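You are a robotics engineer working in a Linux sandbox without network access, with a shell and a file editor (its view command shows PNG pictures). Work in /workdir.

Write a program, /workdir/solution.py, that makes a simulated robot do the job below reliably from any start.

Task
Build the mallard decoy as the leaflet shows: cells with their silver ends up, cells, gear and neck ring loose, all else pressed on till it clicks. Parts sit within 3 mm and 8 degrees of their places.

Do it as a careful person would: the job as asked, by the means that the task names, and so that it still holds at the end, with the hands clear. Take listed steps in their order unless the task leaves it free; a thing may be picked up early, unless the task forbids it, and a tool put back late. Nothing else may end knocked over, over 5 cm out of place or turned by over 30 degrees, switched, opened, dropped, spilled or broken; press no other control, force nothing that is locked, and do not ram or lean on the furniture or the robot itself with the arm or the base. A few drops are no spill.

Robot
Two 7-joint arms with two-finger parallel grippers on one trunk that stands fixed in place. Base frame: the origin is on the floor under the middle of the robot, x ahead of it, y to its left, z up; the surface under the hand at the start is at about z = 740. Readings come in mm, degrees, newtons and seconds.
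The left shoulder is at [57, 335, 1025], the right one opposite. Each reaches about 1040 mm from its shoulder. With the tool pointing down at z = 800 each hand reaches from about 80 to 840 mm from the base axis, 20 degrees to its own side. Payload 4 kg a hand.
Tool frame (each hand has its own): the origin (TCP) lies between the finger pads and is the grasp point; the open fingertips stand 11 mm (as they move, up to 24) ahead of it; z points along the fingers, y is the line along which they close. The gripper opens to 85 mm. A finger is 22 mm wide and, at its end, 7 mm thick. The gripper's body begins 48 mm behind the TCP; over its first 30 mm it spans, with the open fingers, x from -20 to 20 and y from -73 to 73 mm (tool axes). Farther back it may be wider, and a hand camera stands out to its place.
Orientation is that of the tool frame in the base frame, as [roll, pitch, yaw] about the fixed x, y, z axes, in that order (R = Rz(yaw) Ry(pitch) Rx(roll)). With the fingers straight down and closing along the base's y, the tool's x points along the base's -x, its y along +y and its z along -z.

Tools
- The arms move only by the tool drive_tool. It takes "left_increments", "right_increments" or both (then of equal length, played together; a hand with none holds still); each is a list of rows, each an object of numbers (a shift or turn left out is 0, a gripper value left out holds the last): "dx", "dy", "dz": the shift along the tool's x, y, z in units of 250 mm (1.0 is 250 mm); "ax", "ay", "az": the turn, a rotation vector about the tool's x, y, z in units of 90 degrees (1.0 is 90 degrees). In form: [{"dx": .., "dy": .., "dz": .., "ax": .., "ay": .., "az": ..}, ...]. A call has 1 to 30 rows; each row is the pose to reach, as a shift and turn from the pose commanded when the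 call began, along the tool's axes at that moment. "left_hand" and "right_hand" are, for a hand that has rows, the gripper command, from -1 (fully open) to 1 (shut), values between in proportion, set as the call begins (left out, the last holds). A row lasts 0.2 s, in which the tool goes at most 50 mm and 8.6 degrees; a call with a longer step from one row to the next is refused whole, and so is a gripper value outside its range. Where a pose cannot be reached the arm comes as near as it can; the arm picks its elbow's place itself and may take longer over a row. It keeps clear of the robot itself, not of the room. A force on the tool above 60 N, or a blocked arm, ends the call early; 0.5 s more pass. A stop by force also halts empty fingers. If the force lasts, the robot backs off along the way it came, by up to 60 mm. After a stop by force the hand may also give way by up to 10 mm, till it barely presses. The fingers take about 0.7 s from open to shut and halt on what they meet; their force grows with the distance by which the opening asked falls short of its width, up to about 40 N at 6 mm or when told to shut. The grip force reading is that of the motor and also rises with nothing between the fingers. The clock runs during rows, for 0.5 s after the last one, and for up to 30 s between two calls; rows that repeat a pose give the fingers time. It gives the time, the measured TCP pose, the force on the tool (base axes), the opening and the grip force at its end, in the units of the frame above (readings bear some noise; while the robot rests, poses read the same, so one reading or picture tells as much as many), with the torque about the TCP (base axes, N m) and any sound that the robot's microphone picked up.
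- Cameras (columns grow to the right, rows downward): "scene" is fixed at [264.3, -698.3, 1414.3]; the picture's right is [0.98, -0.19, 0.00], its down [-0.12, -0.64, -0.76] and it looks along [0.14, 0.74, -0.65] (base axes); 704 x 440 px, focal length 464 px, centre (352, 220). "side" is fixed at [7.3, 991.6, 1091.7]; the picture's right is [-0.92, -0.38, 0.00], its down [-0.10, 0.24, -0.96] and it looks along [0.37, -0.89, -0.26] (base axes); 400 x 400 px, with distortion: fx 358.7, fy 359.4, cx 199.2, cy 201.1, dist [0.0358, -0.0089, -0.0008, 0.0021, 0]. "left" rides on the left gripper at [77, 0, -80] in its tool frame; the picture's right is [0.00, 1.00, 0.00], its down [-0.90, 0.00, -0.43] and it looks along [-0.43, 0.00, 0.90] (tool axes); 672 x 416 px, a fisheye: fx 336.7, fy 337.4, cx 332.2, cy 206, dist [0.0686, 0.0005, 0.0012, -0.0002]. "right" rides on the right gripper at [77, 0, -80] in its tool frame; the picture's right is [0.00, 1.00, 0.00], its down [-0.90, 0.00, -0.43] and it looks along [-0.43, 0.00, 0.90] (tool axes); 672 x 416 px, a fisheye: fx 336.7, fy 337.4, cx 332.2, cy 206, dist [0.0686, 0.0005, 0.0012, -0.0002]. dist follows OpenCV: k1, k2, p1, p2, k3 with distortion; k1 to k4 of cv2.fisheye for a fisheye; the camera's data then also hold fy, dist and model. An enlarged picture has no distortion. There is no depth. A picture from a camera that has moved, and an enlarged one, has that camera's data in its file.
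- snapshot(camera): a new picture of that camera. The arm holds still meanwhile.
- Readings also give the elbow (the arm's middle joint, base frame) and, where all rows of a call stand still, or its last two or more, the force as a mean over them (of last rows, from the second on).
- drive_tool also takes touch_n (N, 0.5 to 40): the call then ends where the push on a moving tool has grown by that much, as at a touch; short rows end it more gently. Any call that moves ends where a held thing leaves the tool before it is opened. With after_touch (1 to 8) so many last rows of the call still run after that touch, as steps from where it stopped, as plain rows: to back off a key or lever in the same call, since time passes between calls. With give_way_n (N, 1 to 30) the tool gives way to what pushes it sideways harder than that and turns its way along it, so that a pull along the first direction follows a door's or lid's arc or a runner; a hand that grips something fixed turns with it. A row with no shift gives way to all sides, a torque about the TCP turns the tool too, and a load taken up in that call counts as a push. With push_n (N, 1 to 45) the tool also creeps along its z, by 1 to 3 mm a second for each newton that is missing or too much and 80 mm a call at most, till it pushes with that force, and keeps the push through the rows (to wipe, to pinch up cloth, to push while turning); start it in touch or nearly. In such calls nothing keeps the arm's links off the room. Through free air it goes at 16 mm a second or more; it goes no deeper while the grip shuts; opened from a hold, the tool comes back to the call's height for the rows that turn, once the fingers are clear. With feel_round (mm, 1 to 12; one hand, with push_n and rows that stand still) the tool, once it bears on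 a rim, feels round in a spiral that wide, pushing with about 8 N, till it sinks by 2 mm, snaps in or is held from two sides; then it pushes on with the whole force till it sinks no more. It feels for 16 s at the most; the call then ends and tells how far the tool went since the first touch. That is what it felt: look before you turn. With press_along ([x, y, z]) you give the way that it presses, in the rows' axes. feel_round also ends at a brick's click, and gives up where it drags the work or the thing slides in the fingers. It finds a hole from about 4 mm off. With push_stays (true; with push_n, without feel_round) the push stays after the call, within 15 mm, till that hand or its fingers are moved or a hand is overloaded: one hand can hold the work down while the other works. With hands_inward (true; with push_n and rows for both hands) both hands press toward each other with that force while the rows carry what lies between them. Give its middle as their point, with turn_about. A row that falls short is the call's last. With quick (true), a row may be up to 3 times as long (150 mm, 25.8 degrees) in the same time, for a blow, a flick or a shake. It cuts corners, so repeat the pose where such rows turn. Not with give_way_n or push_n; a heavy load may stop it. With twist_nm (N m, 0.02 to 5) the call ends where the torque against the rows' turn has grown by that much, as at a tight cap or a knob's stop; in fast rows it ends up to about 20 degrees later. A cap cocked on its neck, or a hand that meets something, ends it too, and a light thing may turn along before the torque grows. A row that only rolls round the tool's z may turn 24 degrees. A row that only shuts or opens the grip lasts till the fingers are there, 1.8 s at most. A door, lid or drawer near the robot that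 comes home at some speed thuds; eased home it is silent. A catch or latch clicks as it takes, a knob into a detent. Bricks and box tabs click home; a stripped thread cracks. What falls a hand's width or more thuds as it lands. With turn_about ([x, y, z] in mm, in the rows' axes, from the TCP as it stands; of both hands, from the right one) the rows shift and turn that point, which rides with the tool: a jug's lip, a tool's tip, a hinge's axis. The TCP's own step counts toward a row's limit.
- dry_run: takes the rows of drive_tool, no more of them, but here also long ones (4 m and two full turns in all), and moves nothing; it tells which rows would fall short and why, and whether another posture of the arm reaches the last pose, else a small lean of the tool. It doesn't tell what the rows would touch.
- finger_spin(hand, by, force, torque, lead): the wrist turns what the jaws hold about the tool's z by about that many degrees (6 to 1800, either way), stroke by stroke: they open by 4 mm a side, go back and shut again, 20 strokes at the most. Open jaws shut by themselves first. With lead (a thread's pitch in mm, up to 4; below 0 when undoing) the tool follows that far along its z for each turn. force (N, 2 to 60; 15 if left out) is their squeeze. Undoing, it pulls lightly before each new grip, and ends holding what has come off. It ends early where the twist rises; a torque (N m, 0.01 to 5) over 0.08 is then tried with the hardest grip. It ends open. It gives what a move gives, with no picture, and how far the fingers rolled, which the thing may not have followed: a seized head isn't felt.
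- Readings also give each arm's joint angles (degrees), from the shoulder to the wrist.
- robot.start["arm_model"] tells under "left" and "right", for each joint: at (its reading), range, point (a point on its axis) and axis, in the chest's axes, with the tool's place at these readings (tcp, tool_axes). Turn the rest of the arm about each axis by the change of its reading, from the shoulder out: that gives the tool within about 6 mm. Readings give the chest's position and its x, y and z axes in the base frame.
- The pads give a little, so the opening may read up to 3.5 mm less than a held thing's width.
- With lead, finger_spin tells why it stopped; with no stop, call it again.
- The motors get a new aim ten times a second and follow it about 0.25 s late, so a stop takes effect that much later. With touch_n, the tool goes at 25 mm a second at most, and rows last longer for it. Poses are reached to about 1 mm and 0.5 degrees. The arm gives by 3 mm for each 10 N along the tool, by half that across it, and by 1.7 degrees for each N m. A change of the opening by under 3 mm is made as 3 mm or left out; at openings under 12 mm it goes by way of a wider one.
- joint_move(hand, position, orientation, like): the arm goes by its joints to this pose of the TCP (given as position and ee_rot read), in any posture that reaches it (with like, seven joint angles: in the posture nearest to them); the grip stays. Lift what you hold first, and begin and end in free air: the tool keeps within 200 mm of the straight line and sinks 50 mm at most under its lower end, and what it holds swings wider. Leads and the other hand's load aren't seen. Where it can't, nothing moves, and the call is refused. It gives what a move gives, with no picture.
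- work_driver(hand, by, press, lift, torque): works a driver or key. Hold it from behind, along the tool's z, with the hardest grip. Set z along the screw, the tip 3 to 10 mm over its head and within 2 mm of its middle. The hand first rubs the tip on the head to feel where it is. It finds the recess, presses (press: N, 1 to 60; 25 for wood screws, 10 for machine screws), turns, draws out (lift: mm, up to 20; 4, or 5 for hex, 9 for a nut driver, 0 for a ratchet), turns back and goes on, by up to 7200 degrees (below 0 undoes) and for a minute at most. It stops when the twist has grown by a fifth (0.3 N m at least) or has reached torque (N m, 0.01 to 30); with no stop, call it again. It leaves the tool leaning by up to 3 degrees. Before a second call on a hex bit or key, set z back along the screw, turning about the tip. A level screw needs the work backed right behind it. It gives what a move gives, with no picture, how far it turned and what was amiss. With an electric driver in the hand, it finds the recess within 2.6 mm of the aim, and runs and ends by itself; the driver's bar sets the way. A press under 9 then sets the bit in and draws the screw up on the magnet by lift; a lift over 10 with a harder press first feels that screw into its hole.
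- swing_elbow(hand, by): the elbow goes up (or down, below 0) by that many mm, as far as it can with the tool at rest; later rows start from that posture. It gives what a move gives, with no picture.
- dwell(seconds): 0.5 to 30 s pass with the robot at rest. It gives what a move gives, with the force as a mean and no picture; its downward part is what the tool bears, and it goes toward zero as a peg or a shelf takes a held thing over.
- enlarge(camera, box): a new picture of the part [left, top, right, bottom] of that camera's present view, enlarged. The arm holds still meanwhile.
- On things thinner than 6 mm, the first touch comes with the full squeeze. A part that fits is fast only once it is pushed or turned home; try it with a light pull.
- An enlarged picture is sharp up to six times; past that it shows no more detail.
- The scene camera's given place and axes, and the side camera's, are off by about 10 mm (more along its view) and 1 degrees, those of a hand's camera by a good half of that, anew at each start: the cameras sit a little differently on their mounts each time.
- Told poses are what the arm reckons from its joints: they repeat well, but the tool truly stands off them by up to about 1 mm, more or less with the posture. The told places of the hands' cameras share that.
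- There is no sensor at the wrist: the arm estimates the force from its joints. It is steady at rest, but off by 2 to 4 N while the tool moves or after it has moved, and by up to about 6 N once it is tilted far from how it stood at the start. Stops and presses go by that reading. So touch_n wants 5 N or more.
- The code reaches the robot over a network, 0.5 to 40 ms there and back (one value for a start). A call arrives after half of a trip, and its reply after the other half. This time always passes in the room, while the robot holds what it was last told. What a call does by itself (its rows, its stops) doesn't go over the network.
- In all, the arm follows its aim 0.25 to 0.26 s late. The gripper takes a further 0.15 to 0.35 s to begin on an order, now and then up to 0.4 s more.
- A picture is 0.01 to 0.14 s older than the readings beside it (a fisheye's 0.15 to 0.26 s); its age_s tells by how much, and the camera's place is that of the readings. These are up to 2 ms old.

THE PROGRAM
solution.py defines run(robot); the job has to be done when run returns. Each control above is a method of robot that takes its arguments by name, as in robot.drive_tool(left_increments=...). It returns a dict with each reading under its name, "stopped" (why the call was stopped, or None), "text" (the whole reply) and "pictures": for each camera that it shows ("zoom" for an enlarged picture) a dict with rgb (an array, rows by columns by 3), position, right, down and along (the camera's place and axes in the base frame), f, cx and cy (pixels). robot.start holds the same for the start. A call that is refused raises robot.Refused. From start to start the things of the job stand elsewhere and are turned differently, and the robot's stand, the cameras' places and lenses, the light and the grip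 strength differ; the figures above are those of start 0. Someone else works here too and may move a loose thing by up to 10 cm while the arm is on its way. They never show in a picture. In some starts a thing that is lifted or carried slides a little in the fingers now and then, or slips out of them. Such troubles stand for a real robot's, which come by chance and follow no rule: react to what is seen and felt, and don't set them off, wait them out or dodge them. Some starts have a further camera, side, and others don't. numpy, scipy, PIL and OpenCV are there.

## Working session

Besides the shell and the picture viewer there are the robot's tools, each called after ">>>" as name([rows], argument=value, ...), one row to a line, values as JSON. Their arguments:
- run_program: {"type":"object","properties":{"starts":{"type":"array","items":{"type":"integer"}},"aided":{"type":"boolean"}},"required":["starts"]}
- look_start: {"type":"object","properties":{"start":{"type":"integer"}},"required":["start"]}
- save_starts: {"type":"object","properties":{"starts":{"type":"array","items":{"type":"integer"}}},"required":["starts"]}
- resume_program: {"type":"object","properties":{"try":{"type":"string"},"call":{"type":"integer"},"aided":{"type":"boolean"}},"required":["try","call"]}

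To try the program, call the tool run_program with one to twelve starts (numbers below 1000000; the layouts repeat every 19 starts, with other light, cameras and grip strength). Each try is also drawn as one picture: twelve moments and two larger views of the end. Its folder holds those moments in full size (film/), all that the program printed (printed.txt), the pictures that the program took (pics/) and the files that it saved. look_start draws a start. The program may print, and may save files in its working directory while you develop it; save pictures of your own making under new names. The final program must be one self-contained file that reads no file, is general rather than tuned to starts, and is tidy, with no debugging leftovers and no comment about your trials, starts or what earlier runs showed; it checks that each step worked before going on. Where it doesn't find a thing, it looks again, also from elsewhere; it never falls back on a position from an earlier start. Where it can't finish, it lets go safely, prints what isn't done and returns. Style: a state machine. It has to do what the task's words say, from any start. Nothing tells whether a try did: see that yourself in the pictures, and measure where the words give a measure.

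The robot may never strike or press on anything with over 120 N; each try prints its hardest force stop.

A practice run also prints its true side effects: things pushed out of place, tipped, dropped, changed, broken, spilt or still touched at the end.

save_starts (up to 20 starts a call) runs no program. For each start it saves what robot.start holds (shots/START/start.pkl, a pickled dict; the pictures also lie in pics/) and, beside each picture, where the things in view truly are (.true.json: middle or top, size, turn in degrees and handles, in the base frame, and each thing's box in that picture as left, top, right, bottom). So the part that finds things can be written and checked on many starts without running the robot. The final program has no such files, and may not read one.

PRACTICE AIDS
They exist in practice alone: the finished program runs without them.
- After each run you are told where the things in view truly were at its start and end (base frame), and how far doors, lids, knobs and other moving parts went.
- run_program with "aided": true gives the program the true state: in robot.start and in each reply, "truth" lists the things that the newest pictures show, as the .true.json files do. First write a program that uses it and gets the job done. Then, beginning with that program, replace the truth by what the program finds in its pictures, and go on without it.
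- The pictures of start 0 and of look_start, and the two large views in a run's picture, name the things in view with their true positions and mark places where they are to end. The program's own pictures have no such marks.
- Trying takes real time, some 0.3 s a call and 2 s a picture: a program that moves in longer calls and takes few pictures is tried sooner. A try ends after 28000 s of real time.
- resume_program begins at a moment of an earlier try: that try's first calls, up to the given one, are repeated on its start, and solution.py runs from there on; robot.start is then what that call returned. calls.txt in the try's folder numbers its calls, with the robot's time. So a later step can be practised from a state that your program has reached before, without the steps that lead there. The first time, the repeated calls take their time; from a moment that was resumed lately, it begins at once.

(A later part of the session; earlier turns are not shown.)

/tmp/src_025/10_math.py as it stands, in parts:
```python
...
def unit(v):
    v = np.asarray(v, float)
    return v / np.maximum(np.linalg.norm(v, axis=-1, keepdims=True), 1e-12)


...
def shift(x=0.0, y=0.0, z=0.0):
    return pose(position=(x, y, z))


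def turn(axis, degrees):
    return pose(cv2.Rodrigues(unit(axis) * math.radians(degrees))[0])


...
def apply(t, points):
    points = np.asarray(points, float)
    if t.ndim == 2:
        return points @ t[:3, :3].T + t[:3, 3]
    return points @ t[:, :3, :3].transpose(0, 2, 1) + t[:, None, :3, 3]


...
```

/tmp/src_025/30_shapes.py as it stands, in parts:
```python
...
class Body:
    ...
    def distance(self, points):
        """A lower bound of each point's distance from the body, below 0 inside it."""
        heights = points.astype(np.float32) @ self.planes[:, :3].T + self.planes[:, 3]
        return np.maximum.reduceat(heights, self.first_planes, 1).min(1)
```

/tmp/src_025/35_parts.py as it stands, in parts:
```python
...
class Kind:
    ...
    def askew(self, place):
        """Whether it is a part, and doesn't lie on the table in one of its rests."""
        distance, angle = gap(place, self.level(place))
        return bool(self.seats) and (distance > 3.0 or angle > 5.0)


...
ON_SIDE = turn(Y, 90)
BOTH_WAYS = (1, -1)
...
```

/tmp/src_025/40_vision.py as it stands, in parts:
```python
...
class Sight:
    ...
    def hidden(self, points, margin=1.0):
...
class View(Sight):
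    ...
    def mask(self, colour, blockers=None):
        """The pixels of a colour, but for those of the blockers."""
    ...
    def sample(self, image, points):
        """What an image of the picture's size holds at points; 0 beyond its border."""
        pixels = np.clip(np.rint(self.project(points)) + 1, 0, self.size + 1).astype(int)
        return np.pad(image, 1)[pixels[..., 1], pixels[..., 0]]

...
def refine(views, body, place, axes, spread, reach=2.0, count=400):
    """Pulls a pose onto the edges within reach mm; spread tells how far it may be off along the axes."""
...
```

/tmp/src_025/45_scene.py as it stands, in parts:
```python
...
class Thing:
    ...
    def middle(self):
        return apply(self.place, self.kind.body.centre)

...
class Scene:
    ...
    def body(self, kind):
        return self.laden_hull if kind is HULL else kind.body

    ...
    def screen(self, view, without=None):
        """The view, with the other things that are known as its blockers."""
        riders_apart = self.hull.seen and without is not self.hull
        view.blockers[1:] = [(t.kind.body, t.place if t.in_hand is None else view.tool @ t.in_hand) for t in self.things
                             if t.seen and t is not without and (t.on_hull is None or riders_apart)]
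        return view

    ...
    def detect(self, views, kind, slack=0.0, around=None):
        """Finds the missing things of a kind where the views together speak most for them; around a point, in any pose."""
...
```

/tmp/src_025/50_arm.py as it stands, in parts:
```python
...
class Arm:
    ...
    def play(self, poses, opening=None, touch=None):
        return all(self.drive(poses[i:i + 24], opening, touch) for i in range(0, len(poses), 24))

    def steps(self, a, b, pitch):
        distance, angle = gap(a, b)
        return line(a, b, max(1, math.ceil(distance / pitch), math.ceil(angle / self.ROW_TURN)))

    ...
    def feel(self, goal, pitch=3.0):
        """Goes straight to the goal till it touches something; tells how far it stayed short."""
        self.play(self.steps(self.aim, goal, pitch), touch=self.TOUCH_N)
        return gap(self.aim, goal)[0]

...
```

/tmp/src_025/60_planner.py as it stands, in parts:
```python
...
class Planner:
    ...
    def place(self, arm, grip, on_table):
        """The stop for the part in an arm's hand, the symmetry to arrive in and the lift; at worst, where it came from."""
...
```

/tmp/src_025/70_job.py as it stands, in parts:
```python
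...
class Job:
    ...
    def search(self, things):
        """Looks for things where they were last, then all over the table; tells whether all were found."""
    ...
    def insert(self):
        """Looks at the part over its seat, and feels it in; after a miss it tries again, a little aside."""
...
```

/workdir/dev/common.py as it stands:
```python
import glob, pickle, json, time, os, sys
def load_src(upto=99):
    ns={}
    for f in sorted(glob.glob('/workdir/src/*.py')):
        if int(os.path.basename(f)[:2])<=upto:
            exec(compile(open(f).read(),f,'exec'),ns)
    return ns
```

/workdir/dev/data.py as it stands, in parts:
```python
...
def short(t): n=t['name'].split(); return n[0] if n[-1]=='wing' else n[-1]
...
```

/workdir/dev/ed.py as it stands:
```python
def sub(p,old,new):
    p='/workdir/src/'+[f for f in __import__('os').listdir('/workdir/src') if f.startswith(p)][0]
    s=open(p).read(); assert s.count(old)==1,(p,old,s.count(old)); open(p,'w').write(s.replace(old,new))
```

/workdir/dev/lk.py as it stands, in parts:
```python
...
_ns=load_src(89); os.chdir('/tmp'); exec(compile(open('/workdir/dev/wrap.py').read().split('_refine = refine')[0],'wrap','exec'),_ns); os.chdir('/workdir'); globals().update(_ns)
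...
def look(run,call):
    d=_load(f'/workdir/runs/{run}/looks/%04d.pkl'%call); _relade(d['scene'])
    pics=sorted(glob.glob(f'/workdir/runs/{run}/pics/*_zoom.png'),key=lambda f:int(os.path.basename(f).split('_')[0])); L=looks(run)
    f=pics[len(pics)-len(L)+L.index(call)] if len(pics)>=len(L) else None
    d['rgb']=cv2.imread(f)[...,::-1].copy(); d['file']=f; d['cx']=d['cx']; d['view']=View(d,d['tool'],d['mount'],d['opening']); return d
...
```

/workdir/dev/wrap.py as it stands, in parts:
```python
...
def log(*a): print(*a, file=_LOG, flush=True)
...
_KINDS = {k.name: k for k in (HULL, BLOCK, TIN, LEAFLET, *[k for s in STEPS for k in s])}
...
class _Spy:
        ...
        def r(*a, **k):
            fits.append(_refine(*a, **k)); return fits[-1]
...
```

```bash
cd /workdir; cat > dev/t41.py <<'E'
# quasi-static resting poses and their shares
import sys; sys.path.insert(0,'/workdir/dev')
from lk import *
import lk
rng=np.random.default_rng(0)
for name in ('tail','head','left wing','back','cell lid','receiver','motor','gear','neck ring'):
    K=lk._KINDS[name]; b=K.body; lo,hi=b.points.min(0),b.points.max(0)
    P=rng.uniform(lo,hi,(60000,3)); com=np.vstack([p[b.distance(p)<0] for p in np.array_split(P,30)]).mean(0)
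    H=b.points[ConvexHull(b.points).vertices]-com
    U=unit(rng.normal(size=(1500,3)))   # up direction in the body's frame
    for s in np.geomspace(.08,.0005,400):
        c=H[(U@H.T).argmin(1)]; g=-c-(-c*U).sum(1,keepdims=True)*U
        U=unit(U-s*unit(g))
    h=-(U@H.T).min(1); groups=[]
    for u,z in zip(U,h):
        for g in groups:
            if max((s[:3,:3]@g[0])@u for s in K.symmetries)>math.cos(math.radians(10)): g[2]+=1; break
        else: groups.append([u,z,1])
    print(name,'com',com)
    for u,z,n in sorted(groups,key=lambda g:-g[2])[:9]:
        known=max(max((r@s)[2,:3]@u for s in K.symmetries) for r in K.rests)
        print('    up',u.round(3),'h %.1f'%z,'%.0f%%'%(n/15),'known' if known>.99 else '')
E
python dev/t41.py; grep -h "DETECT.*askew" runs/0[12]*/log.txt | cut -c1-110 | sort | uniq | head -50
```

```text
tail com [-11.79  -0.04  11.75]
    up [ 0. -0.  1.] h 11.8 36% known
    up [-0.13  0.   -0.99] h 11.1 31% 
    up [-0.06  1.    0.  ] h 18.5 8% 
    up [-0.06 -1.    0.  ] h 18.5 8% 
    up [ 0.   -0.99  0.17] h 18.5 6% 
    up [-0.    0.99  0.17] h 18.5 6% 
    up [-1. -0. -0.] h 25.4 5% known
    up [-0.92  0.    0.38] h 27.4 0% 
    up [-0.1   0.79 -0.6 ] h 20.2 0% 
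head com [ 4.68  0.   32.67]
    up [-0.09  0.99  0.1 ] h 20.5 48% known
    up [-0.09 -0.99  0.1 ] h 20.5 43% known
    up [ 0. -0.  1.] h 32.7 5% known
    up [-0.49 -0.05  0.87] h 34.9 3% 
    up [-0.49  0.15  0.86] h 34.9 0% 
    up [-0.54 -0.1  -0.84] h 30.7 0% 
    up [-0.47  0.44  0.77] h 34.4 0% 
left wing com [-3.45 42.31  4.87]
    up [ 0.   -0.13 -0.99] h 11.1 54% 
    up [-0. -0.  1.] h 4.9 43% known
    up [-0.96  0.28  0.  ] h 29.6 3% 
    up [0. 1. 0.] h 54.3 1% known
    up [ 0.18 -0.12 -0.97] h 12.5 0% 
back com [ 0.03 -0.05 21.78]
    up [ 0.    0.66 -0.75] h 41.3 58% 
    up [-0. -0.  1.] h 21.8 37% known
    up [-0.58 -0.   -0.82] h 53.4 4% 
    up [-0.  0. -1.] h 50.7 1% 
cell lid com [0.01 0.03 6.47]
    up [0. 0. 1.] h 6.5 42% known
    up [ 0.  0. -1.] h 6.5 42% known
    up [-1. -0.  0.] h 24.5 10% known
    up [-0.  1.  0.] h 27.5 7% known
receiver com [ 0.03  0.03 19.95]
    up [1. 0. 0.] h 8.0 59% known
    up [-0. -1. -0.] h 13.0 27% known
    up [0. 0. 1.] h 20.0 7% known
    up [ 0.23  0.   -0.97] h 20.9 3% 
    up [-0.   -0.13 -0.99] h 21.3 3% 
    up [-0.98  0.21  0.  ] h 10.3 0% 
    up [ 0.61  0.79 -0.  ] h 14.7 0% 
    up [-0.88 -0.48  0.  ] h 12.8 0% 
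    up [ 0.9  -0.43 -0.  ] h 12.4 0% 
motor com [ 0.03 -0.01 19.44]
    up [-0.63  0.77  0.  ] h 12.9 94% known
    up [-0. -0.  1.] h 19.4 6% known
    up [ 0. -0. -1.] h 30.6 0% 
gear com [-0.    0.    4.52]
    up [-0.  0. -1.] h 4.5 36% 
    up [-0.  0.  1.] h 4.5 36% known
    up [0.88 0.47 0.  ] h 16.0 28% 
neck ring com [0.03 0.03 4.5 ]
    up [0. 0. 1.] h 4.5 40% known
    up [-0. -0. -1.] h 4.5 38% 
    up [0.29 0.96 0.  ] h 18.5 22% 
     DETECT cell True askew [ 812.09 -555.38  769.54] up [-0.5  -0.04 -0.87] in hull [302.54 607.21  29.03] st
     DETECT cell True askew [407.55 -48.62 748.41] up [-0.98  0.17  0.11] in hull [  85.73 -129.86    8.46] st
     DETECT cell True askew [469.71 -46.66 849.67] up [-0.   -0.01  1.  ] in hull [-116.05  -20.06  109.45] st
     DETECT cell True askew [515.93 -90.49 747.98] up [-0.99 -0.11 -0.02] in hull [-157.02  -68.65    7.76] st
     DETECT cell True askew [568.94 -18.63 829.89] up [-0.52 -0.14 -0.84] in hull [-37.8   19.95  89.59] stray
     DETECT cell True askew [591.45 -96.36 821.26] up [-0.   -0.04 -1.  ] in hull [-53.34  -0.74  81.32] stray
     DETECT cell True askew [591.8  -95.8  850.04] up [ 0.01 -0.    1.  ] in hull [-54.01  -1.22 110.07] stray
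     DETECT cell True askew [630.45 -50.73 850.45] up [0.01 0.   1.  ] in hull [-109.27  -22.42  110.53] stray
     DETECT cell True askew [630.74 -50.86 849.97] up [0.01 0.   1.  ] in hull [-109.72  -22.02  109.89] stray
     DETECT cell lid True askew [394.69 213.21 753.17] up [-0.09 -0.19  0.98] in hull [64.08 67.48 13.02] stra
     DETECT cell lid True askew [421.28 -70.5  839.29] up [0.2  0.14 0.97] in hull [63.33 15.95 99.18] strays 
     DETECT motor True askew [504.47  53.65 752.47] up [-0.99  0.1  -0.04] in hull [-14.85 127.6   12.22] stra
     DETECT tail True askew [ 506.68 -351.8   750.92] up [-0.12  0.02 -0.99] in hull [321.66  26.54  10.76] st
     DETECT tail True askew [ 651.93 -309.79  751.57] up [-0.18 -0.01 -0.98] in hull [ 126.74 -278.19   11.81]
     DETECT tail True askew [228.93  34.21 759.15] up [-0.05  1.    0.01] in hull [257.47 -85.66  18.64] stray
     DETECT tail True askew [475.24  22.85 749.15] up [-0.1   0.01 -0.99] in hull [ -53.29 -242.99    9.36] st
     DETECT tail True askew [558.52 -41.86 749.83] up [-0.14 -0.   -0.99] in hull [  16.74 -164.52    9.77] st
     DETECT tail True askew [592.44 -48.54 749.48] up [-0.14  0.   -0.99] in hull [  25.35 -130.75    9.54] st
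```

```bash
cd /workdir; python dev/lk.py 025_start82 -451 -454 -457 -461; cat > /tmp/t.py <<'E'
import sys; sys.path.insert(0,'/workdir/dev')
from lk import *
for c in (394,398,416,420,507,511):
    d=look('025_start82',c); p=d['part']; sc=d['scene']; v=d['view']; sc.screen(v,p); pl=p.place
    for i in range(3):
        f=refine([v],p.kind.body,pl,shift(*p.middle),(3,3,3,8,8,8),1.5,900); pl=f.place
    print(c,pl[2,:3].round(3),apply(pl,p.kind.body.points)[:,2].min(),f.support)
E
python /tmp/t.py
```

```text
394 [-0.13  0.   -0.99] 739.0050373151366 0.9101595175641884
398 [-0.13 -0.   -0.99] 739.6648274840262 0.8126984932443628
416 [-0.12 -0.   -0.99] 738.6644631416383 0.9178615084875046
420 [-0.12 -0.   -0.99] 738.9180683167149 0.9177352183848593
507 [-0.13 -0.   -0.99] 738.3253324403412 0.8899652529982418
511 [-0.14 -0.   -0.99] 739.8300921835796 0.8328705176161857
```

View /workdir/view/a.png

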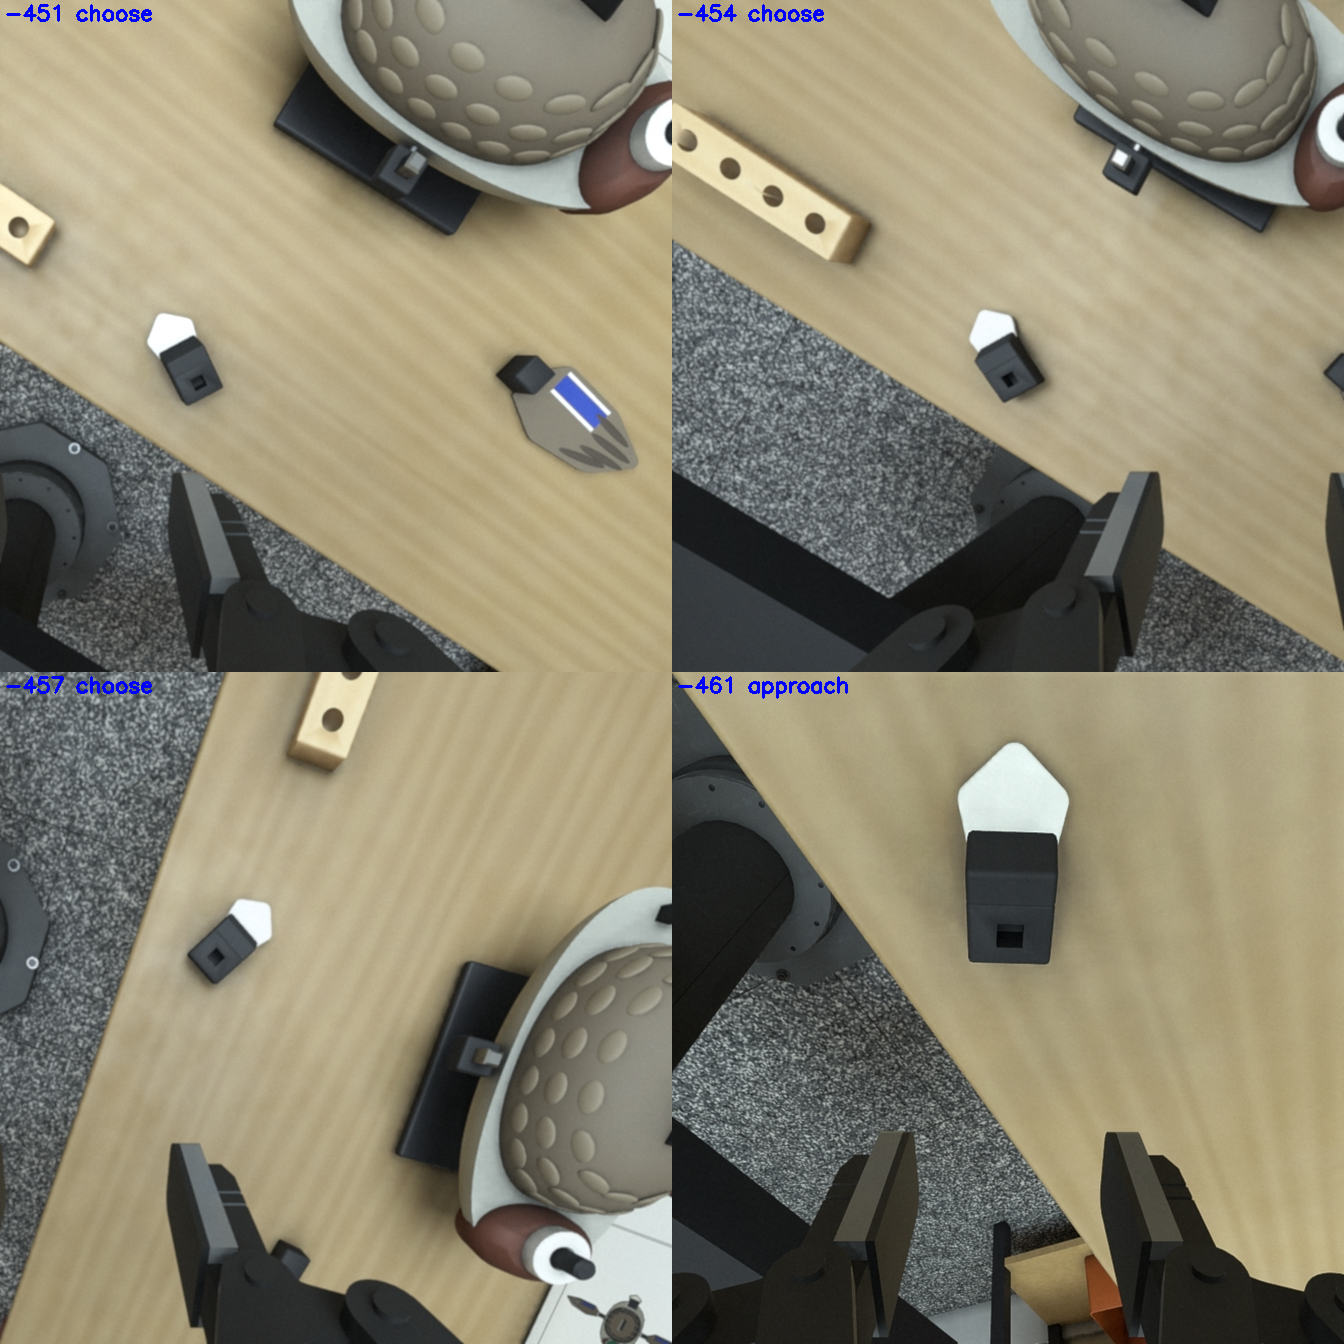

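```bash
cd /workdir; cat > /tmp/e2.py <<'E'
import sys; sys.path.insert(0,'/workdir/dev')
from ed import sub
sub('35','''("black", (-5, 0, 10)), lying=[ON_SIDE],
''','''("black", (-5, 0, 10)),
    lying=[ON_SIDE, turn(Y, 172.5), *(turn(X, 90 * side) @ turn(Z, -3.4 * side) for side in BOTH_WAYS)],
''')
sub('45','''            row[:] = view.sample(cv2.blur(view.mask(colour, alike), (side, side)), points) > 50
''','''            row[:] = view.sample(cv2.blur(view.mask(colour, alike) * view.over_table, (side, side)), points) > 50
''')
sub('70','''    MOST_ATTEMPTS, MOST_MISSES = 14, 5
    GRIP_PRESS_N, FULL_PRESS_N = 26.0, 50.0
''','''    MOST_ATTEMPTS, MOST_MISSES = 24, 5
    GRIP_PRESS_N, FULL_PRESS_N, MOST_TOW_N = 26.0, 50.0, 20.0
''')
sub('70','''            arm.play([bearing, *arm.steps(bearing, shift(*way) @ bearing, 4.0)])
''','''            arm.play([bearing, *arm.steps(bearing, shift(*way) @ bearing, 4.0)], touch=self.MOST_TOW_N)
''')
sub('50','''    def feel(self, goal, pitch=3.0):
        """Goes straight to the goal till it touches something; tells how far it stayed short."""
        self.play(self.steps(self.aim, goal, pitch), touch=self.TOUCH_N)
''','''    def feel(self, goal, pitch=3.0, firmer=0.0):
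        """Goes straight to the goal till it touches something; tells how far it stayed short."""
        self.play(self.steps(self.aim, goal, pitch), touch=self.TOUCH_N + firmer)
''')
sub('70','''        if arm.feel(tool, 5.0) > 1.5:
''','''        if arm.feel(tool, 5.0, min(part.attempts - 1.0, 4.0)) > 1.5:
''')
E
python /tmp/e2.py; cat > dev/t42.py <<'E'
# replay a whole detect: t42.py RUN kind call,call,call ...
import sys; sys.path.insert(0,'/workdir/dev')
from lk import *
import lk,time
run=sys.argv[1]; kind=lk._KINDS[sys.argv[2]]
for tri in sys.argv[3:]:
    D=[look(run,int(c)) for c in tri.split(',')]; sc=D[-1]['scene']; views=[d['view'] for d in D]; t0=time.time()
    miss=[t for t in sc.things if t.kind is kind and not t.seen]
    S=[]; old=lk._ns['tumble']
    def tb(*a): S.append(old(*a)); return S[-1]
    lk._ns['tumble']=tb; sc.detect(views,kind,around=D[-1]['point']); lk._ns['tumble']=old
    print(tri,[(t.seen,t.middle.round(),t.place[2,:3].round(2),kind.askew(t.place)) for t in miss],' '.join('%.2f/%.0f'%(f.support,f.evidence) for f in S),'%.0fs'%(time.time()-t0))
E
python dev/t42.py 025_start82 tail 384,387,390 406,409,412 451,454,457 464,467,470 473,476,479 489,492,495 498,501,504
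```

```text
384,387,390 [(True, array([559., -42., 750.]), array([-0.13, -0.  , -0.99]), np.False_)] 0.86/326 11s
406,409,412 [(True, array([592., -49., 749.]), array([-0.13, -0.  , -0.99]), np.False_)] 0.84/340 12s
451,454,457 [(True, array([475.,  22., 750.]), array([-0.13,  0.  , -0.99]), np.False_)] 0.87/330 10s
464,467,470 [(True, array([476.,  23., 750.]), array([-0.13,  0.  , -0.99]), np.False_)] 0.88/354 10s
473,476,479 [(True, array([475.,  22., 750.]), array([-0.13, -0.  , -0.99]), np.False_)] 0.86/364 10s
489,492,495 [(True, array([475.,  23., 750.]), array([-0.13, -0.  , -0.99]), np.False_)] 0.88/358 10s
498,501,504 [(True, array([475.,  23., 750.]), array([-0.13, -0.  , -0.99]), np.False_)] 0.87/377 9s
```

```bash
cd /workdir; cat > /tmp/e3.py <<'E'
import sys; sys.path.insert(0,'/workdir/dev')
from ed import sub
sub('45','''        points = points[np.all([row | view.hidden(points, 2.0) for view, row in zip(views, shown)], 0)]
''','''        unknown = [view.hidden(points, 2.0) | view.sample(~view.over_table, points) for view in views]
        points = points[(shown | unknown).all(0)]
''')
E
python /tmp/e3.py; cat dev/t23.py; grep -l "DETECT.*askew" runs/0*/log.txt; python dev/t42.py 025_start82 tail 451,454,457 464,467,470 489,492,495
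```

```text
# replay of all logged searches: what detect finds now
import sys; sys.path.insert(0,'/workdir/dev')
from lk import *
import lk,re,time
for run in sys.argv[1:]:
    lines=open(f'runs/{run}/log.txt').read().split('\n'); seq=[]; kinds=[]
    for l in lines:
        m=re.match(r' +(\d+) look r240',l)
        if m: seq.append(int(m.group(1)))
        m=re.search(r'DETECT (.*?) (True|False).*strays',l)
        if m and len(seq)>1:
            kind=lk._KINDS[m.group(1)]; D=[look(run,c) for c in seq[-3:]]; D=[d for d in D if np.allclose(d['point'],D[-1]['point'])]
            sc=D[-1]['scene']; views=[d['view'] for d in D]; miss=[t for t in sc.parts if t.kind is kind and not t.seen]; t0=time.process_time()
            fits=[]; T=lk._ns['tumble']
            def tb(*a): fits.append(T(*a)); return fits[-1]
            lk._ns['tumble']=tb; sc.detect(views,kind,around=D[-1]['point']); lk._ns['tumble']=T
            print(run,kind.name,seq[-3:],m.group(2),'->',[(t.middle.round().tolist(),round(float(t.place[2,2]),2),'askew'*int(kind.askew(t.place))) for t in miss if t.seen],' '.join('%.2f/%.0f'%(f.support,f.evidence) for f in fits),'%.0fs'%(time.process_time()-t0),flush=True)
        if re.match('[A-Z]+ ',l): seq=[]
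runs/020_start7/log.txt
runs/020_start8/log.txt
runs/020_start9/log.txt
runs/021_start36/log.txt
runs/022_start41/log.txt
runs/024_start72/log.txt
runs/025_start82/log.txt
runs/025_start89/log.txt
451,454,457 [(True, array([475.,  22., 750.]), array([-0.13,  0.  , -0.99]), np.False_)] 0.87/330 9s
464,467,470 [(True, array([476.,  23., 750.]), array([-0.13,  0.  , -0.99]), np.False_)] 0.88/354 9s
489,492,495 [(True, array([475.,  23., 750.]), array([-0.13, -0.  , -0.99]), np.False_)] 0.88/358 10s
```

```bash
cd /workdir; export OMP_NUM_THREADS=1 OPENBLAS_NUM_THREADS=1; (timeout 560 python dev/t23.py 020_start7 020_start9 022_start41 > /tmp/a1.txt 2>&1 &  timeout 560 python dev/t23.py 020_start8 021_start36 024_start72 025_start89 > /tmp/a2.txt 2>&1; wait); cat /tmp/a1.txt /tmp/a2.txt | cut -c1-200
```

```text
020_start7 cell [81, 84, 87] True -> [([470.0, -47.0, 850.0], 1.0, 'askew')] 0.46/0 0.74/138 7s
020_start7 cell [190, 193, 196] True -> [([516.0, -91.0, 747.0], 0.04, '')] 0.66/101 4s
020_start7 cell [233, 236, 239] True -> [([660.0, -444.0, 747.0], -0.0, '')] 0.64/106 4s
020_start7 cell lid [299, 302, 305] True -> [([395.0, 213.0, 753.0], 0.98, 'askew')] 0.84/186 7s
020_start9 cell [81, 84, 87] True -> [([631.0, -51.0, 850.0], 1.0, 'askew')] 0.76/150 4s
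020_start9 cell [100, 103, 106] True -> [([630.0, -51.0, 850.0], 1.0, 'askew')] 0.76/153 4s
020_start9 cell [148, 151, 154] True -> [([408.0, -48.0, 747.0], -0.0, '')] 0.67/116 4s
020_start9 cell [216, 219, 222] True -> [([592.0, -96.0, 850.0], 1.0, 'askew')] 0.45/0 0.00/-0 0.68/110 9s
020_start9 cell [228, 231, 234] True -> [([592.0, -96.0, 850.0], 1.0, 'askew')] 0.58/4 0.67/103 7s
020_start9 cell lid [275, 278, 281] True -> [([522.0, -266.0, 746.0], -1.0, '')] 0.48/16 0.78/192 7s
022_start41 tail [439, 442, 445] True -> [([507.0, -352.0, 750.0], -0.99, '')] 0.86/353 10s
020_start8 cell lid [155, 158, 161] True -> [([421.0, -71.0, 839.0], 0.97, 'askew')] 0.84/229 7s
020_start8 motor [208, 211, 214] True -> [([608.0, -173.0, 753.0], -0.0, '')] 0.76/22 0.65/30 0.27/-65 0.25/-14 0.38/-11 0.87/9 0.47/13 0.58/39 48s
020_start8 receiver [299, 302, 305] True -> [([392.0, -145.0, 748.0], 0.0, '')] 0.85/153 7s
020_start8 receiver [315, 318, 321] True -> [([369.0, -205.0, 748.0], 0.0, '')] 0.84/166 6s
020_start8 gear [376, 379, 382] True -> [([627.0, -266.0, 744.0], 1.0, '')] 0.81/148 4s
020_start8 tail [574, 577, 580] True -> [([229.0, 34.0, 759.0], 0.01, '')] 0.76/215 7s
020_start8 left wing [656, 659, 662] True -> [([340.0, -312.0, 751.0], 1.0, '')] 0.72/489 8s
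020_start8 left wing [680, 683, 686] True -> [([576.0, -146.0, 750.0], 1.0, '')] 0.68/422 13s
020_start8 right wing [749, 752, 755] True -> [([416.0, -150.0, 750.0], 1.0, '')] 0.53/108 0.45/1 0.00/-0 0.00/-0 0.32/-27 35s
021_start36 cell [170, 173, 176] False -> [([557.0, -19.0, 850.0], 0.86, 'askew')] 0.66/105 4s
021_start36 cell [179, 182, 185] True -> [([557.0, -19.0, 850.0], 0.87, 'askew')] 0.67/120 4s
021_start36 cell [208, 211, 214] False -> [([442.0, 20.0, 850.0], 0.87, 'askew')] 0.75/119 4s
021_start36 cell [217, 220, 223] False -> []  0s
021_start36 cell [227, 230, 233] False -> [] 0.47/9 4s
021_start36 cell [237, 240, 243] True -> [([442.0, 20.0, 850.0], 0.86, 'askew')] 0.56/15 0.69/137 7s
021_start36 cell [254, 257, 260] False -> []  0s
021_start36 cell [263, 266, 269] False -> []  0s
021_start36 cell [272, 275, 278] True -> [] 0.38/-26 0.53/10 0.29/-65 7s
024_start72 tail [395, 398, 401] True -> [([652.0, -310.0, 752.0], -0.98, '')] 0.78/287 11s
025_start89 motor [183, 186, 189] True -> [([504.0, 54.0, 752.0], -0.04, 'askew')] 0.84/32 0.47/4 0.54/5 0.64/133 23s
```

```bash
cd /workdir; grep -n "DETECT cell" runs/021_start36/log.txt | cut -c1-200; cat dev/common.py | head -20
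```

```text
261:     DETECT cell False strays  cpu 0
279:     DETECT cell True askew [568.94 -18.63 829.89] up [-0.52 -0.14 -0.84] in hull [-37.8   19.95  89.59] strays 0.60/21 cpu 5
336:     DETECT cell False strays 0.78/30 cpu 5
355:     DETECT cell False strays 0.77/23 cpu 5
378:     DETECT cell False strays  cpu 0
403:     DETECT cell True level [ 245.38 -528.19  746.88] up [-1. -0. -0.] in hull [545.    94.26   6.58] strays  cpu 0
412:     DETECT cell False strays  cpu 0
429:     DETECT cell False strays  cpu 0
447:     DETECT cell False strays  cpu 0
466:     DETECT cell True askew [ 812.09 -555.38  769.54] up [-0.5  -0.04 -0.87] in hull [302.54 607.21  29.03] strays 0.93/25 0.86/27 cpu 6
import glob, pickle, json, time, os, sys
def load_src(upto=99):
    ns={}
    for f in sorted(glob.glob('/workdir/src/*.py')):
        if int(os.path.basename(f)[:2])<=upto:
            exec(compile(open(f).read(),f,'exec'),ns)
    return ns
```

```bash
cd /workdir; sed -n '/^INSERT head/,/^APPROACH [lrt]/p' runs/025_start91/log.txt | grep -v "follow \(tin\|left\|right\|drilled\|tail\)" | cut -c1-190 | head -70; grep -h "follow_rider \(head\|cell lid\) True" runs/02[345]_*/log.txt | sed 's/.*True \[//; s/\].*//' | awk '{a=$6<0?-$6:$6; print int(a)}' | sort -n | uniq -c
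```

```text
INSERT head call 445 clock 705 real 1136 cpu 97 lift 0.0
   446 d r n8  [696.9 -34.1 944.8] F [-0.2 -1.5  2.3] w 42.8  
   447 d r n5 T [696.2 -33.9 922.8] F [0.1 2.5 1.5] w 42.8  
     felt: height 23.1 off [0.04 0.41]
   449 look r88 [697.43 -34.9  864.98]
     follow_load head True [ 0.08 -0.04 -0.01 -0.01 -0.04  0.  ] 0.67/0.93/250 0.70/0.94/251 0.69/0.95/254 0.70/0.95/253
     follow_hull hull True [ 0.17  0.03  0.13  0.    0.01 -0.01] 0.80/0.10/254
   450 d r n2  [696.4 -34.  917.9] F [-0.7  1.5  1.7] w 42.8  
   451 d r n10 T [697.4 -34.  909.9] F [-0.3  0.8  1.7] w 42.8 stopped in row 9 (right hand): the force on the tool changed by as much as was asked; the  
     felt: height 10.1 off [0.93 0.29]
   452 d r n2  [697.3 -34.  909.9] F [-1.4 -0.2  6.7] w 42.8  
   453 d r n2  [697.1 -34.  909.5] F [-0.1 -0.5  9.5] w 42.8  
   454 d r n2  [697.  -34.6 905.8] F [-0.9 -0.9 10.9] w 42.8  
   455 d r n2  [697.  -34.7 905.8] F [-1.  -1.3 14.6] w 42.8  
   456 d r n2  [697.7 -34.8 905.1] F [-1.3 -0.7 18.4] w 42.8  
   457 d r n2  [699.6 -35.4 904.5] F [-1.1 -1.  20.1] w 42.8  
   458 d r n2  [700.7 -35.6 903.7] F [ 0.6 -0.9 22.6] w 42.8  
   459 d r n2  [702.2 -36.  902.9] F [ 0.8 -0.5 26. ] w 42.8  
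   460 d r n2  [702.2 -35.9 902.9] F [-0.5 -0.6 28.1] w 42.8  
   461 d r n4  [700.2 -35.2 903.4] F [6.1 0.3 0.8] w 42.8  
     pressed None height 3.6
RELEASE head call 461 clock 723 real 1170 cpu 97 
   462 d r n1  [700.2 -35.2 903.4] F [0.1 0.  1.7] w 52.0  
   463 d r n5  [686.8 -31.6 940.5] F [-0.2  0.6 -0.2] w 52.0  
CHECK head call 463 clock 726 real 1173 cpu 97 
   464 d r n2  [ 706.2  -36.6 1014.8] F [-0.4  0.6  0.8] w 52.0  
   466 look r128 [715.51 -38.98 882.14]
     follow_rider head True [-0.25 -0.11  6.03  0.22  0.96  0.06] 0.41/1.00/293 0.42/1.00/295 0.41/1.00/299 0.44/1.00/297
PRESS head call 466 clock 729 real 1176 cpu 98 
   467 d r n18  [697.2 -39.  967.9] F [-1.   1.8  1.8] w 0.0  
   468 d r n3 T [697.3 -38.2 954.3] F [-0.7  0.3  1.3] w 0.0  
   469 d r n7 T [697.8 -38.6 943.2] F [-1.   0.3  1.7] w 0.0 stopped in row 7 (right hand): the force on the tool changed by as much as was asked; the  
   470 d r n2  [697.5 -38.3 943. ] F [-1.6 -0.4  5.4] w 0.0  
   471 d r n2  [698.6 -38.  942.6] F [0.6 0.2 9.4] w 0.0  
   472 d r n2  [699.1 -37.9 942.5] F [-1.3 -0.6 13.5] w 0.0  
   473 d r n2  [700.1 -37.6 942.4] F [-1.   0.2 17.1] w 0.0  
   474 d r n2  [700.1 -37.6 942.3] F [-1.6 -0.3 20.2] w 0.0  
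   475 d r n2  [700.2 -37.6 942.3] F [-2.7 -0.9 24.7] w 0.0  
   476 d r n2  [700.6 -37.6 942.1] F [-3.2 -1.  29.4] w 0.0  
   477 d r n2  [701.1 -37.8 941.8] F [-2.4 -0.6 32.6] w 0.0  
   478 d r n2  [702.4 -37.8 941.5] F [-0.9  0.1 36.4] w 0.0  
   479 d r n2  [702.6 -37.3 943.1] F [-5.2  0.3  4.1] w 0.0 stopped in row 2 (right hand): the arm was blocked; the commanded pose is now the measured ['stops so far: 1']
   480 d r n1  [699.  -39.9 942.3] F [1.7 1.4 2.8] w 0.0  ['stops so far: 1']
     pressed None 
   481 d r n2  [698.5 -39.8 959.8] F [-0.8  0.7  0.3] w 0.0  ['stops so far: 1']
CHECK head call 481 clock 748 real 1206 cpu 98 
   482 d r n4  [ 608.   47. 1007.] F [-0.2  0.8  0.9] w 0.0  ['stops so far: 1']
     MISS [ 1.85 -0.6  -2.82]
   484 look r128 [715.74 -39.25 887.86]
     follow hull True [-0.33  0.73 -0.13 -0.   -0.01  0.04] 0.81/0.40/481
     follow_rider head False [-0.25 -0.11  6.03  0.22  0.96  0.06] 0.37/1.00/334 0.37/1.00/333 0.36/1.00/336 0.39/1.00/333
   485 d r n6  [ 736.9 -177.9 1007.9] F [-2.   0.3 -0.7] w 0.0  ['stops so far: 1']
     MISS [ 0.75 -0.33 -1.92]
   487 look r128 [715.41 -38.42 887.75]
     follow hull True [-0.23 -0.38  0.05  0.01 -0.   -0.06] 0.78/1.00/1058
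     follow_rider head True [ 1.09  1.13  0.99 -1.42  2.52 -2.69] 0.50/0.93/303 0.49/0.93/302 0.51/0.94/306 0.69/0.94/304
PRESS head call 487 clock 753 real 1213 cpu 98 
   488 d r n4  [700.6 -36.6 964.3] F [-0.8 -0.8 -0.3] w 0.0  ['stops so far: 1']
   489 d r n4 T [701.1 -36.7 948.9] F [-1.   0.4  2.5] w 0.0  ['stops so far: 1']
     MISS [ 1.02 -0.55 -1.02]
   490 d r n6 T [701.1 -36.6 942.8] F [-0.3  0.4  2.8] w 0.0 stopped in row 6 (right hand): the force on the tool changed by as much as was asked; the  ['stops so far: 1']
   491 d r n2  [701.2 -36.6 942.7] F [-1.3 -0.2  6.7] w 0.0  ['stops so far: 1']
   492 d r n2  [701.1 -36.5 942.6] F [-1.  -0.3 10.4] w 0.0  ['stops so far: 1']
   493 d r n2  [701.1 -36.5 942.6] F [-1.4  0.2 14.4] w 0.0  ['stops so far: 1']
   494 d r n2  [701.3 -36.4 942.5] F [-3.  -0.4 18.9] w 0.0  ['stops so far: 1']
   495 d r n2  [701.6 -36.4 942.3] F [-3.4 -1.2 23.3] w 0.0  ['stops so far: 1']
   496 d r n2  [701.6 -36.6 942.4] F [-2.8 -0.6 27.4] w 0.0  ['stops so far: 1']
   497 d r n2  [702.4 -36.6 942. ] F [-3.3 -0.6 30.4] w 0.0  ['stops so far: 1']
   498 d r n2  [702.7 -36.6 941.9] F [-3.   0.3 32.3] w 0.0  ['stops so far: 1']
   499 d r n2  [703.7 -36.7 941.6] F [-2.2  0.2 35.9] w 0.0  ['stops so far: 1']
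     85 0
      2 1
      1 2
      1 3
```

```bash
cd /workdir; dev/sm.sh $(cd runs; ls -d 02[1-5]_start*) > /tmp/all_sm.txt; python - <<'E'
import re,collections
D=collections.defaultdict(list)
for l in open('/tmp/all_sm.txt'):
    m=re.match(r'([a-z ]+)@',l)
    if m:
        for x in re.finditer(r'(P )?(?:![^|]*? )?snap@(\d+)N',l): D[m.group(1)].append(int(x.group(2)))
for k,v in D.items(): print(k,len(v),sorted(v)[::-1][:14],'median',sorted(v)[len(v)//2])
E
grep -c "arm was blocked" runs/02[1-5]_*/log.txt | grep -v ":0"
```

```text
cell lid 58 [30, 30, 28, 27, 27, 27, 26, 26, 26, 26, 26, 26, 25, 25] median 20
receiver 58 [41, 41, 40, 38, 37, 37, 36, 35, 35, 35, 35, 34, 34, 33] median 29
motor 59 [39, 37, 36, 35, 34, 34, 33, 33, 33, 33, 33, 33, 32, 31] median 27
back 58 [32, 31, 31, 30, 30, 30, 30, 30, 29, 29, 28, 28, 28, 28] median 26
head 56 [40, 36, 32, 30, 29, 29, 28, 28, 28, 27, 27, 26, 26, 26] median 24
tail 56 [43, 38, 37, 35, 35, 34, 33, 31, 31, 31, 30, 30, 29, 29] median 27
right wing 55 [37, 35, 35, 32, 32, 32, 31, 31, 31, 30, 30, 30, 30, 30] median 27
left wing 55 [38, 37, 37, 35, 34, 34, 32, 32, 32, 31, 31, 31, 31, 30] median 28
runs/023_start63/log.txt:1
runs/025_start91/log.txt:1
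```

```bash
cd /workdir; python - <<'E'
import re,glob
rows=[]
for f in sorted(glob.glob('runs/02[1-5]_*/log.txt')):
    st=None
    for l in open(f):
        m=re.match(r'([A-Z_]+) (.*?) ?call (\d+)',l)
        if m:
            if st and len(seq)>=8: rows.append((len(seq),f[5:-8],st,seq,end,pos))
            st=m.group(2) if m.group(1)=='PRESS' else None; seq=[]; end=''; go=False; continue
        if st is None: continue
        if ' T [' in l: seq=[]; go=True; continue
        if 'pressed' in l: go=False
        m=re.search(r'n2 +\[(.*?)\] F \[ *(\S+) +(\S+) +(\S+) *\]',l)
        if m and go:
            seq.append(round(float(m.group(4)))); pos=l.split()[2]+m.group(1)
            if 'snap' in l: end+='snap'
            if 'stopped' in l: end+=l[l.index('stopped'):][28:60]
for r in sorted(rows,key=lambda r:-r[0])[:30]: print(*r)
E
```

```text
14 021_start36 cell [5, 10, 12, 15, 12, 12, 16, 15, 16, 17, 22, 27, 32, 38]  l577.1  12.3 848.5
11 021_start40 cell [6, 11, 17, 22, 27, 32, 37, 41, 46, 50, 51]  r 665.1 -199.4  874.5
10 023_start63 tail [6, 11, 16, 20, 24, 27, 32, 36, 40, 4] : the arm was blocked; the comma l708.1 101.7 871.9
10 023_start63 tail [5, 10, 14, 19, 23, 28, 32, 36, 40, 43] snap l708.4 102.8 870.2
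10 025_start91 head [5, 9, 14, 17, 20, 25, 29, 33, 36, 4] ): the arm was blocked; the comm r702.6 -37.3 943.1
10 025_start91 head [7, 10, 14, 19, 23, 27, 30, 32, 36, 35] snap r703.4 -38.4 935.4
```

```bash
cd /workdir
cat > solution.py <<'E'
import numpy as np
from scipy.spatial.transform import Rotation
def run(robot):
    r=robot.start; print(r['right_position'],r['right_contact_force'])
    R=Rotation.from_euler('xyz',r['right_ee_rot'],degrees=True).as_matrix(); down=(-R[2]).tolist()
    for n in (5,10,10):
        r=robot.drive_tool(right_increments=[{}]*n,push_n=45,press_along=down)
        print(r['clock'],r['right_position'],r['right_contact_force'],r['stopped'],r.get('heard'),[l for l in r['text'].split('\n') if not l.startswith(('left','right','chest','clock'))])
    for i in range(3):
        d=-np.array(down)*20/250
        r=robot.drive_tool(right_increments=[dict(dx=d[0],dy=d[1],dz=d[2])]*2)
        print(r['clock'],r['right_position'],r['right_contact_force'],r['stopped'])
E
sed -n '474,482p' runs/025_start91/calls.txt | cut -c1-150
```

```text
474 741.0 s drive_tool
475 742.0 s drive_tool
476 742.9 s drive_tool
477 743.9 s drive_tool
478 744.8 s drive_tool
479 746.2 s drive_tool
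480 747.0 s drive_tool
481 747.9 s drive_tool
482 749.4 s drive_tool
```

>>> resume_program(try="runs/025_start91", call=477, aided=true)

```text
start 91: the program ran to its end; ended at 755 s after 6 calls; force stops 0; side effects: none; picture: runs/026_start91/film.png
truly, at the start (base frame, mm): decoy hull middle [592.0, -11.0, 802.0], turned -13.0 degrees; orange cell middle [484.0, 418.0, 765.0], turned -131.0 degrees; orange cell middle [400.0, 219.0, 765.0], turned 2.0 degrees; orange cell middle [361.0, 66.0, 765.0], turned -117.0 degrees; orange cell middle [376.0, 539.0, 765.0], turned 101.0 degrees; red drive gear middle [517.0, 151.0, 744.0], turned 66.0 degrees; white neck ring middle [429.0, -400.0, 744.0], turned -64.0 degrees; yellow cell lid middle [447.0, 507.0, 746.0], turned 63.0 degrees; wing motor middle [555.0, 306.0, 753.0], turned 146.0 degrees; blue receiver middle [469.0, 259.0, 748.0], turned 163.0 degrees; decoy back middle [665.0, 414.0, 776.0], turned -177.0 degrees; green drake head middle [381.0, -323.0, 757.0], turned -172.0 degrees; decoy tail middle [564.0, -365.0, 755.0], turned -71.0 degrees; left decoy wing middle [506.0, -209.0, 750.0], turned 95.0 degrees; right decoy wing middle [681.0, -274.0, 750.0], turned -37.0 degrees; drilled block middle [385.0, 340.0, 751.0], turned -90.0 degrees
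truly, at the end (base frame, mm): decoy hull middle [592.0, -12.0, 802.0], turned -12.0 degrees; orange cell middle [549.0, 14.0, 826.0], turned -51.0 degrees; orange cell middle [574.0, 9.0, 826.0], turned -94.0 degrees; orange cell middle [543.0, -18.0, 826.0], turned 150.0 degrees; orange cell middle [568.0, -23.0, 826.0], turned -60.0 degrees; red drive gear middle [606.0, -15.0, 844.0], turned 108.0 degrees; white neck ring middle [698.0, -34.0, 845.0], turned -138.0 degrees; yellow cell lid middle [558.0, -5.0, 849.0], turned -12.0 degrees; wing motor middle [606.0, -15.0, 826.0], turned -101.0 degrees; blue receiver middle [639.0, -22.0, 821.0], turned -11.0 degrees; decoy back middle [583.0, -10.0, 862.0], turned 168.0 degrees; green drake head middle [717.0, -38.0, 882.0], turned -14.0 degrees; decoy tail middle [452.0, 17.0, 840.0], turned -12.0 degrees; left decoy wing middle [506.0, -209.0, 750.0], turned 95.0 degrees; right decoy wing middle [681.0, -274.0, 750.0], turned -37.0 degrees; leaflet middle [881.0, 115.0, 873.0], turned -89.0 degrees
[701.1, -37.6, 941.7] [-2.4, -0.6, 32.6]
745.9 [702.6, -38.8, 937.7] [-6.9, -0.2, 5.2] stopped in row 5 (right hand): the arm was blocked; the commanded pose is now the measured one snap ['heard: snap', 'stops so far: 1', 'stopped in row 5 (right hand): the arm was blocked; the commanded pose is now the measured one']
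748.9 [716.7, -42.2, 934.2] [-7.1, 0.9, 5.4] stopped in row 10 (right hand): the arm was blocked (hand on something outside); the commanded pose is now the measured one None ['stops so far: 2', 'stopped in row 10 (right hand): the arm was blocked (hand on something outside); the commanded pose is now the measured one']
752.0 [735.2, -45.7, 927.3] [-5.7, 0.5, 5.0] stopped in row 10 (right hand): the arm was blocked (hand on something outside); the commanded pose is now the measured one None ['stops so far: 3', 'stopped in row 10 (right hand): the arm was blocked (hand on something outside); the commanded pose is now the measured one']
752.9 [735.4, -47.8, 943.5] [0.5, 0.7, 1.6] None
753.8 [733.1, -49.1, 963.5] [-0.5, 1.9, 0.0] None
754.8 [729.7, -49.1, 984.3] [-1.6, 0.9, 0.5] None
```

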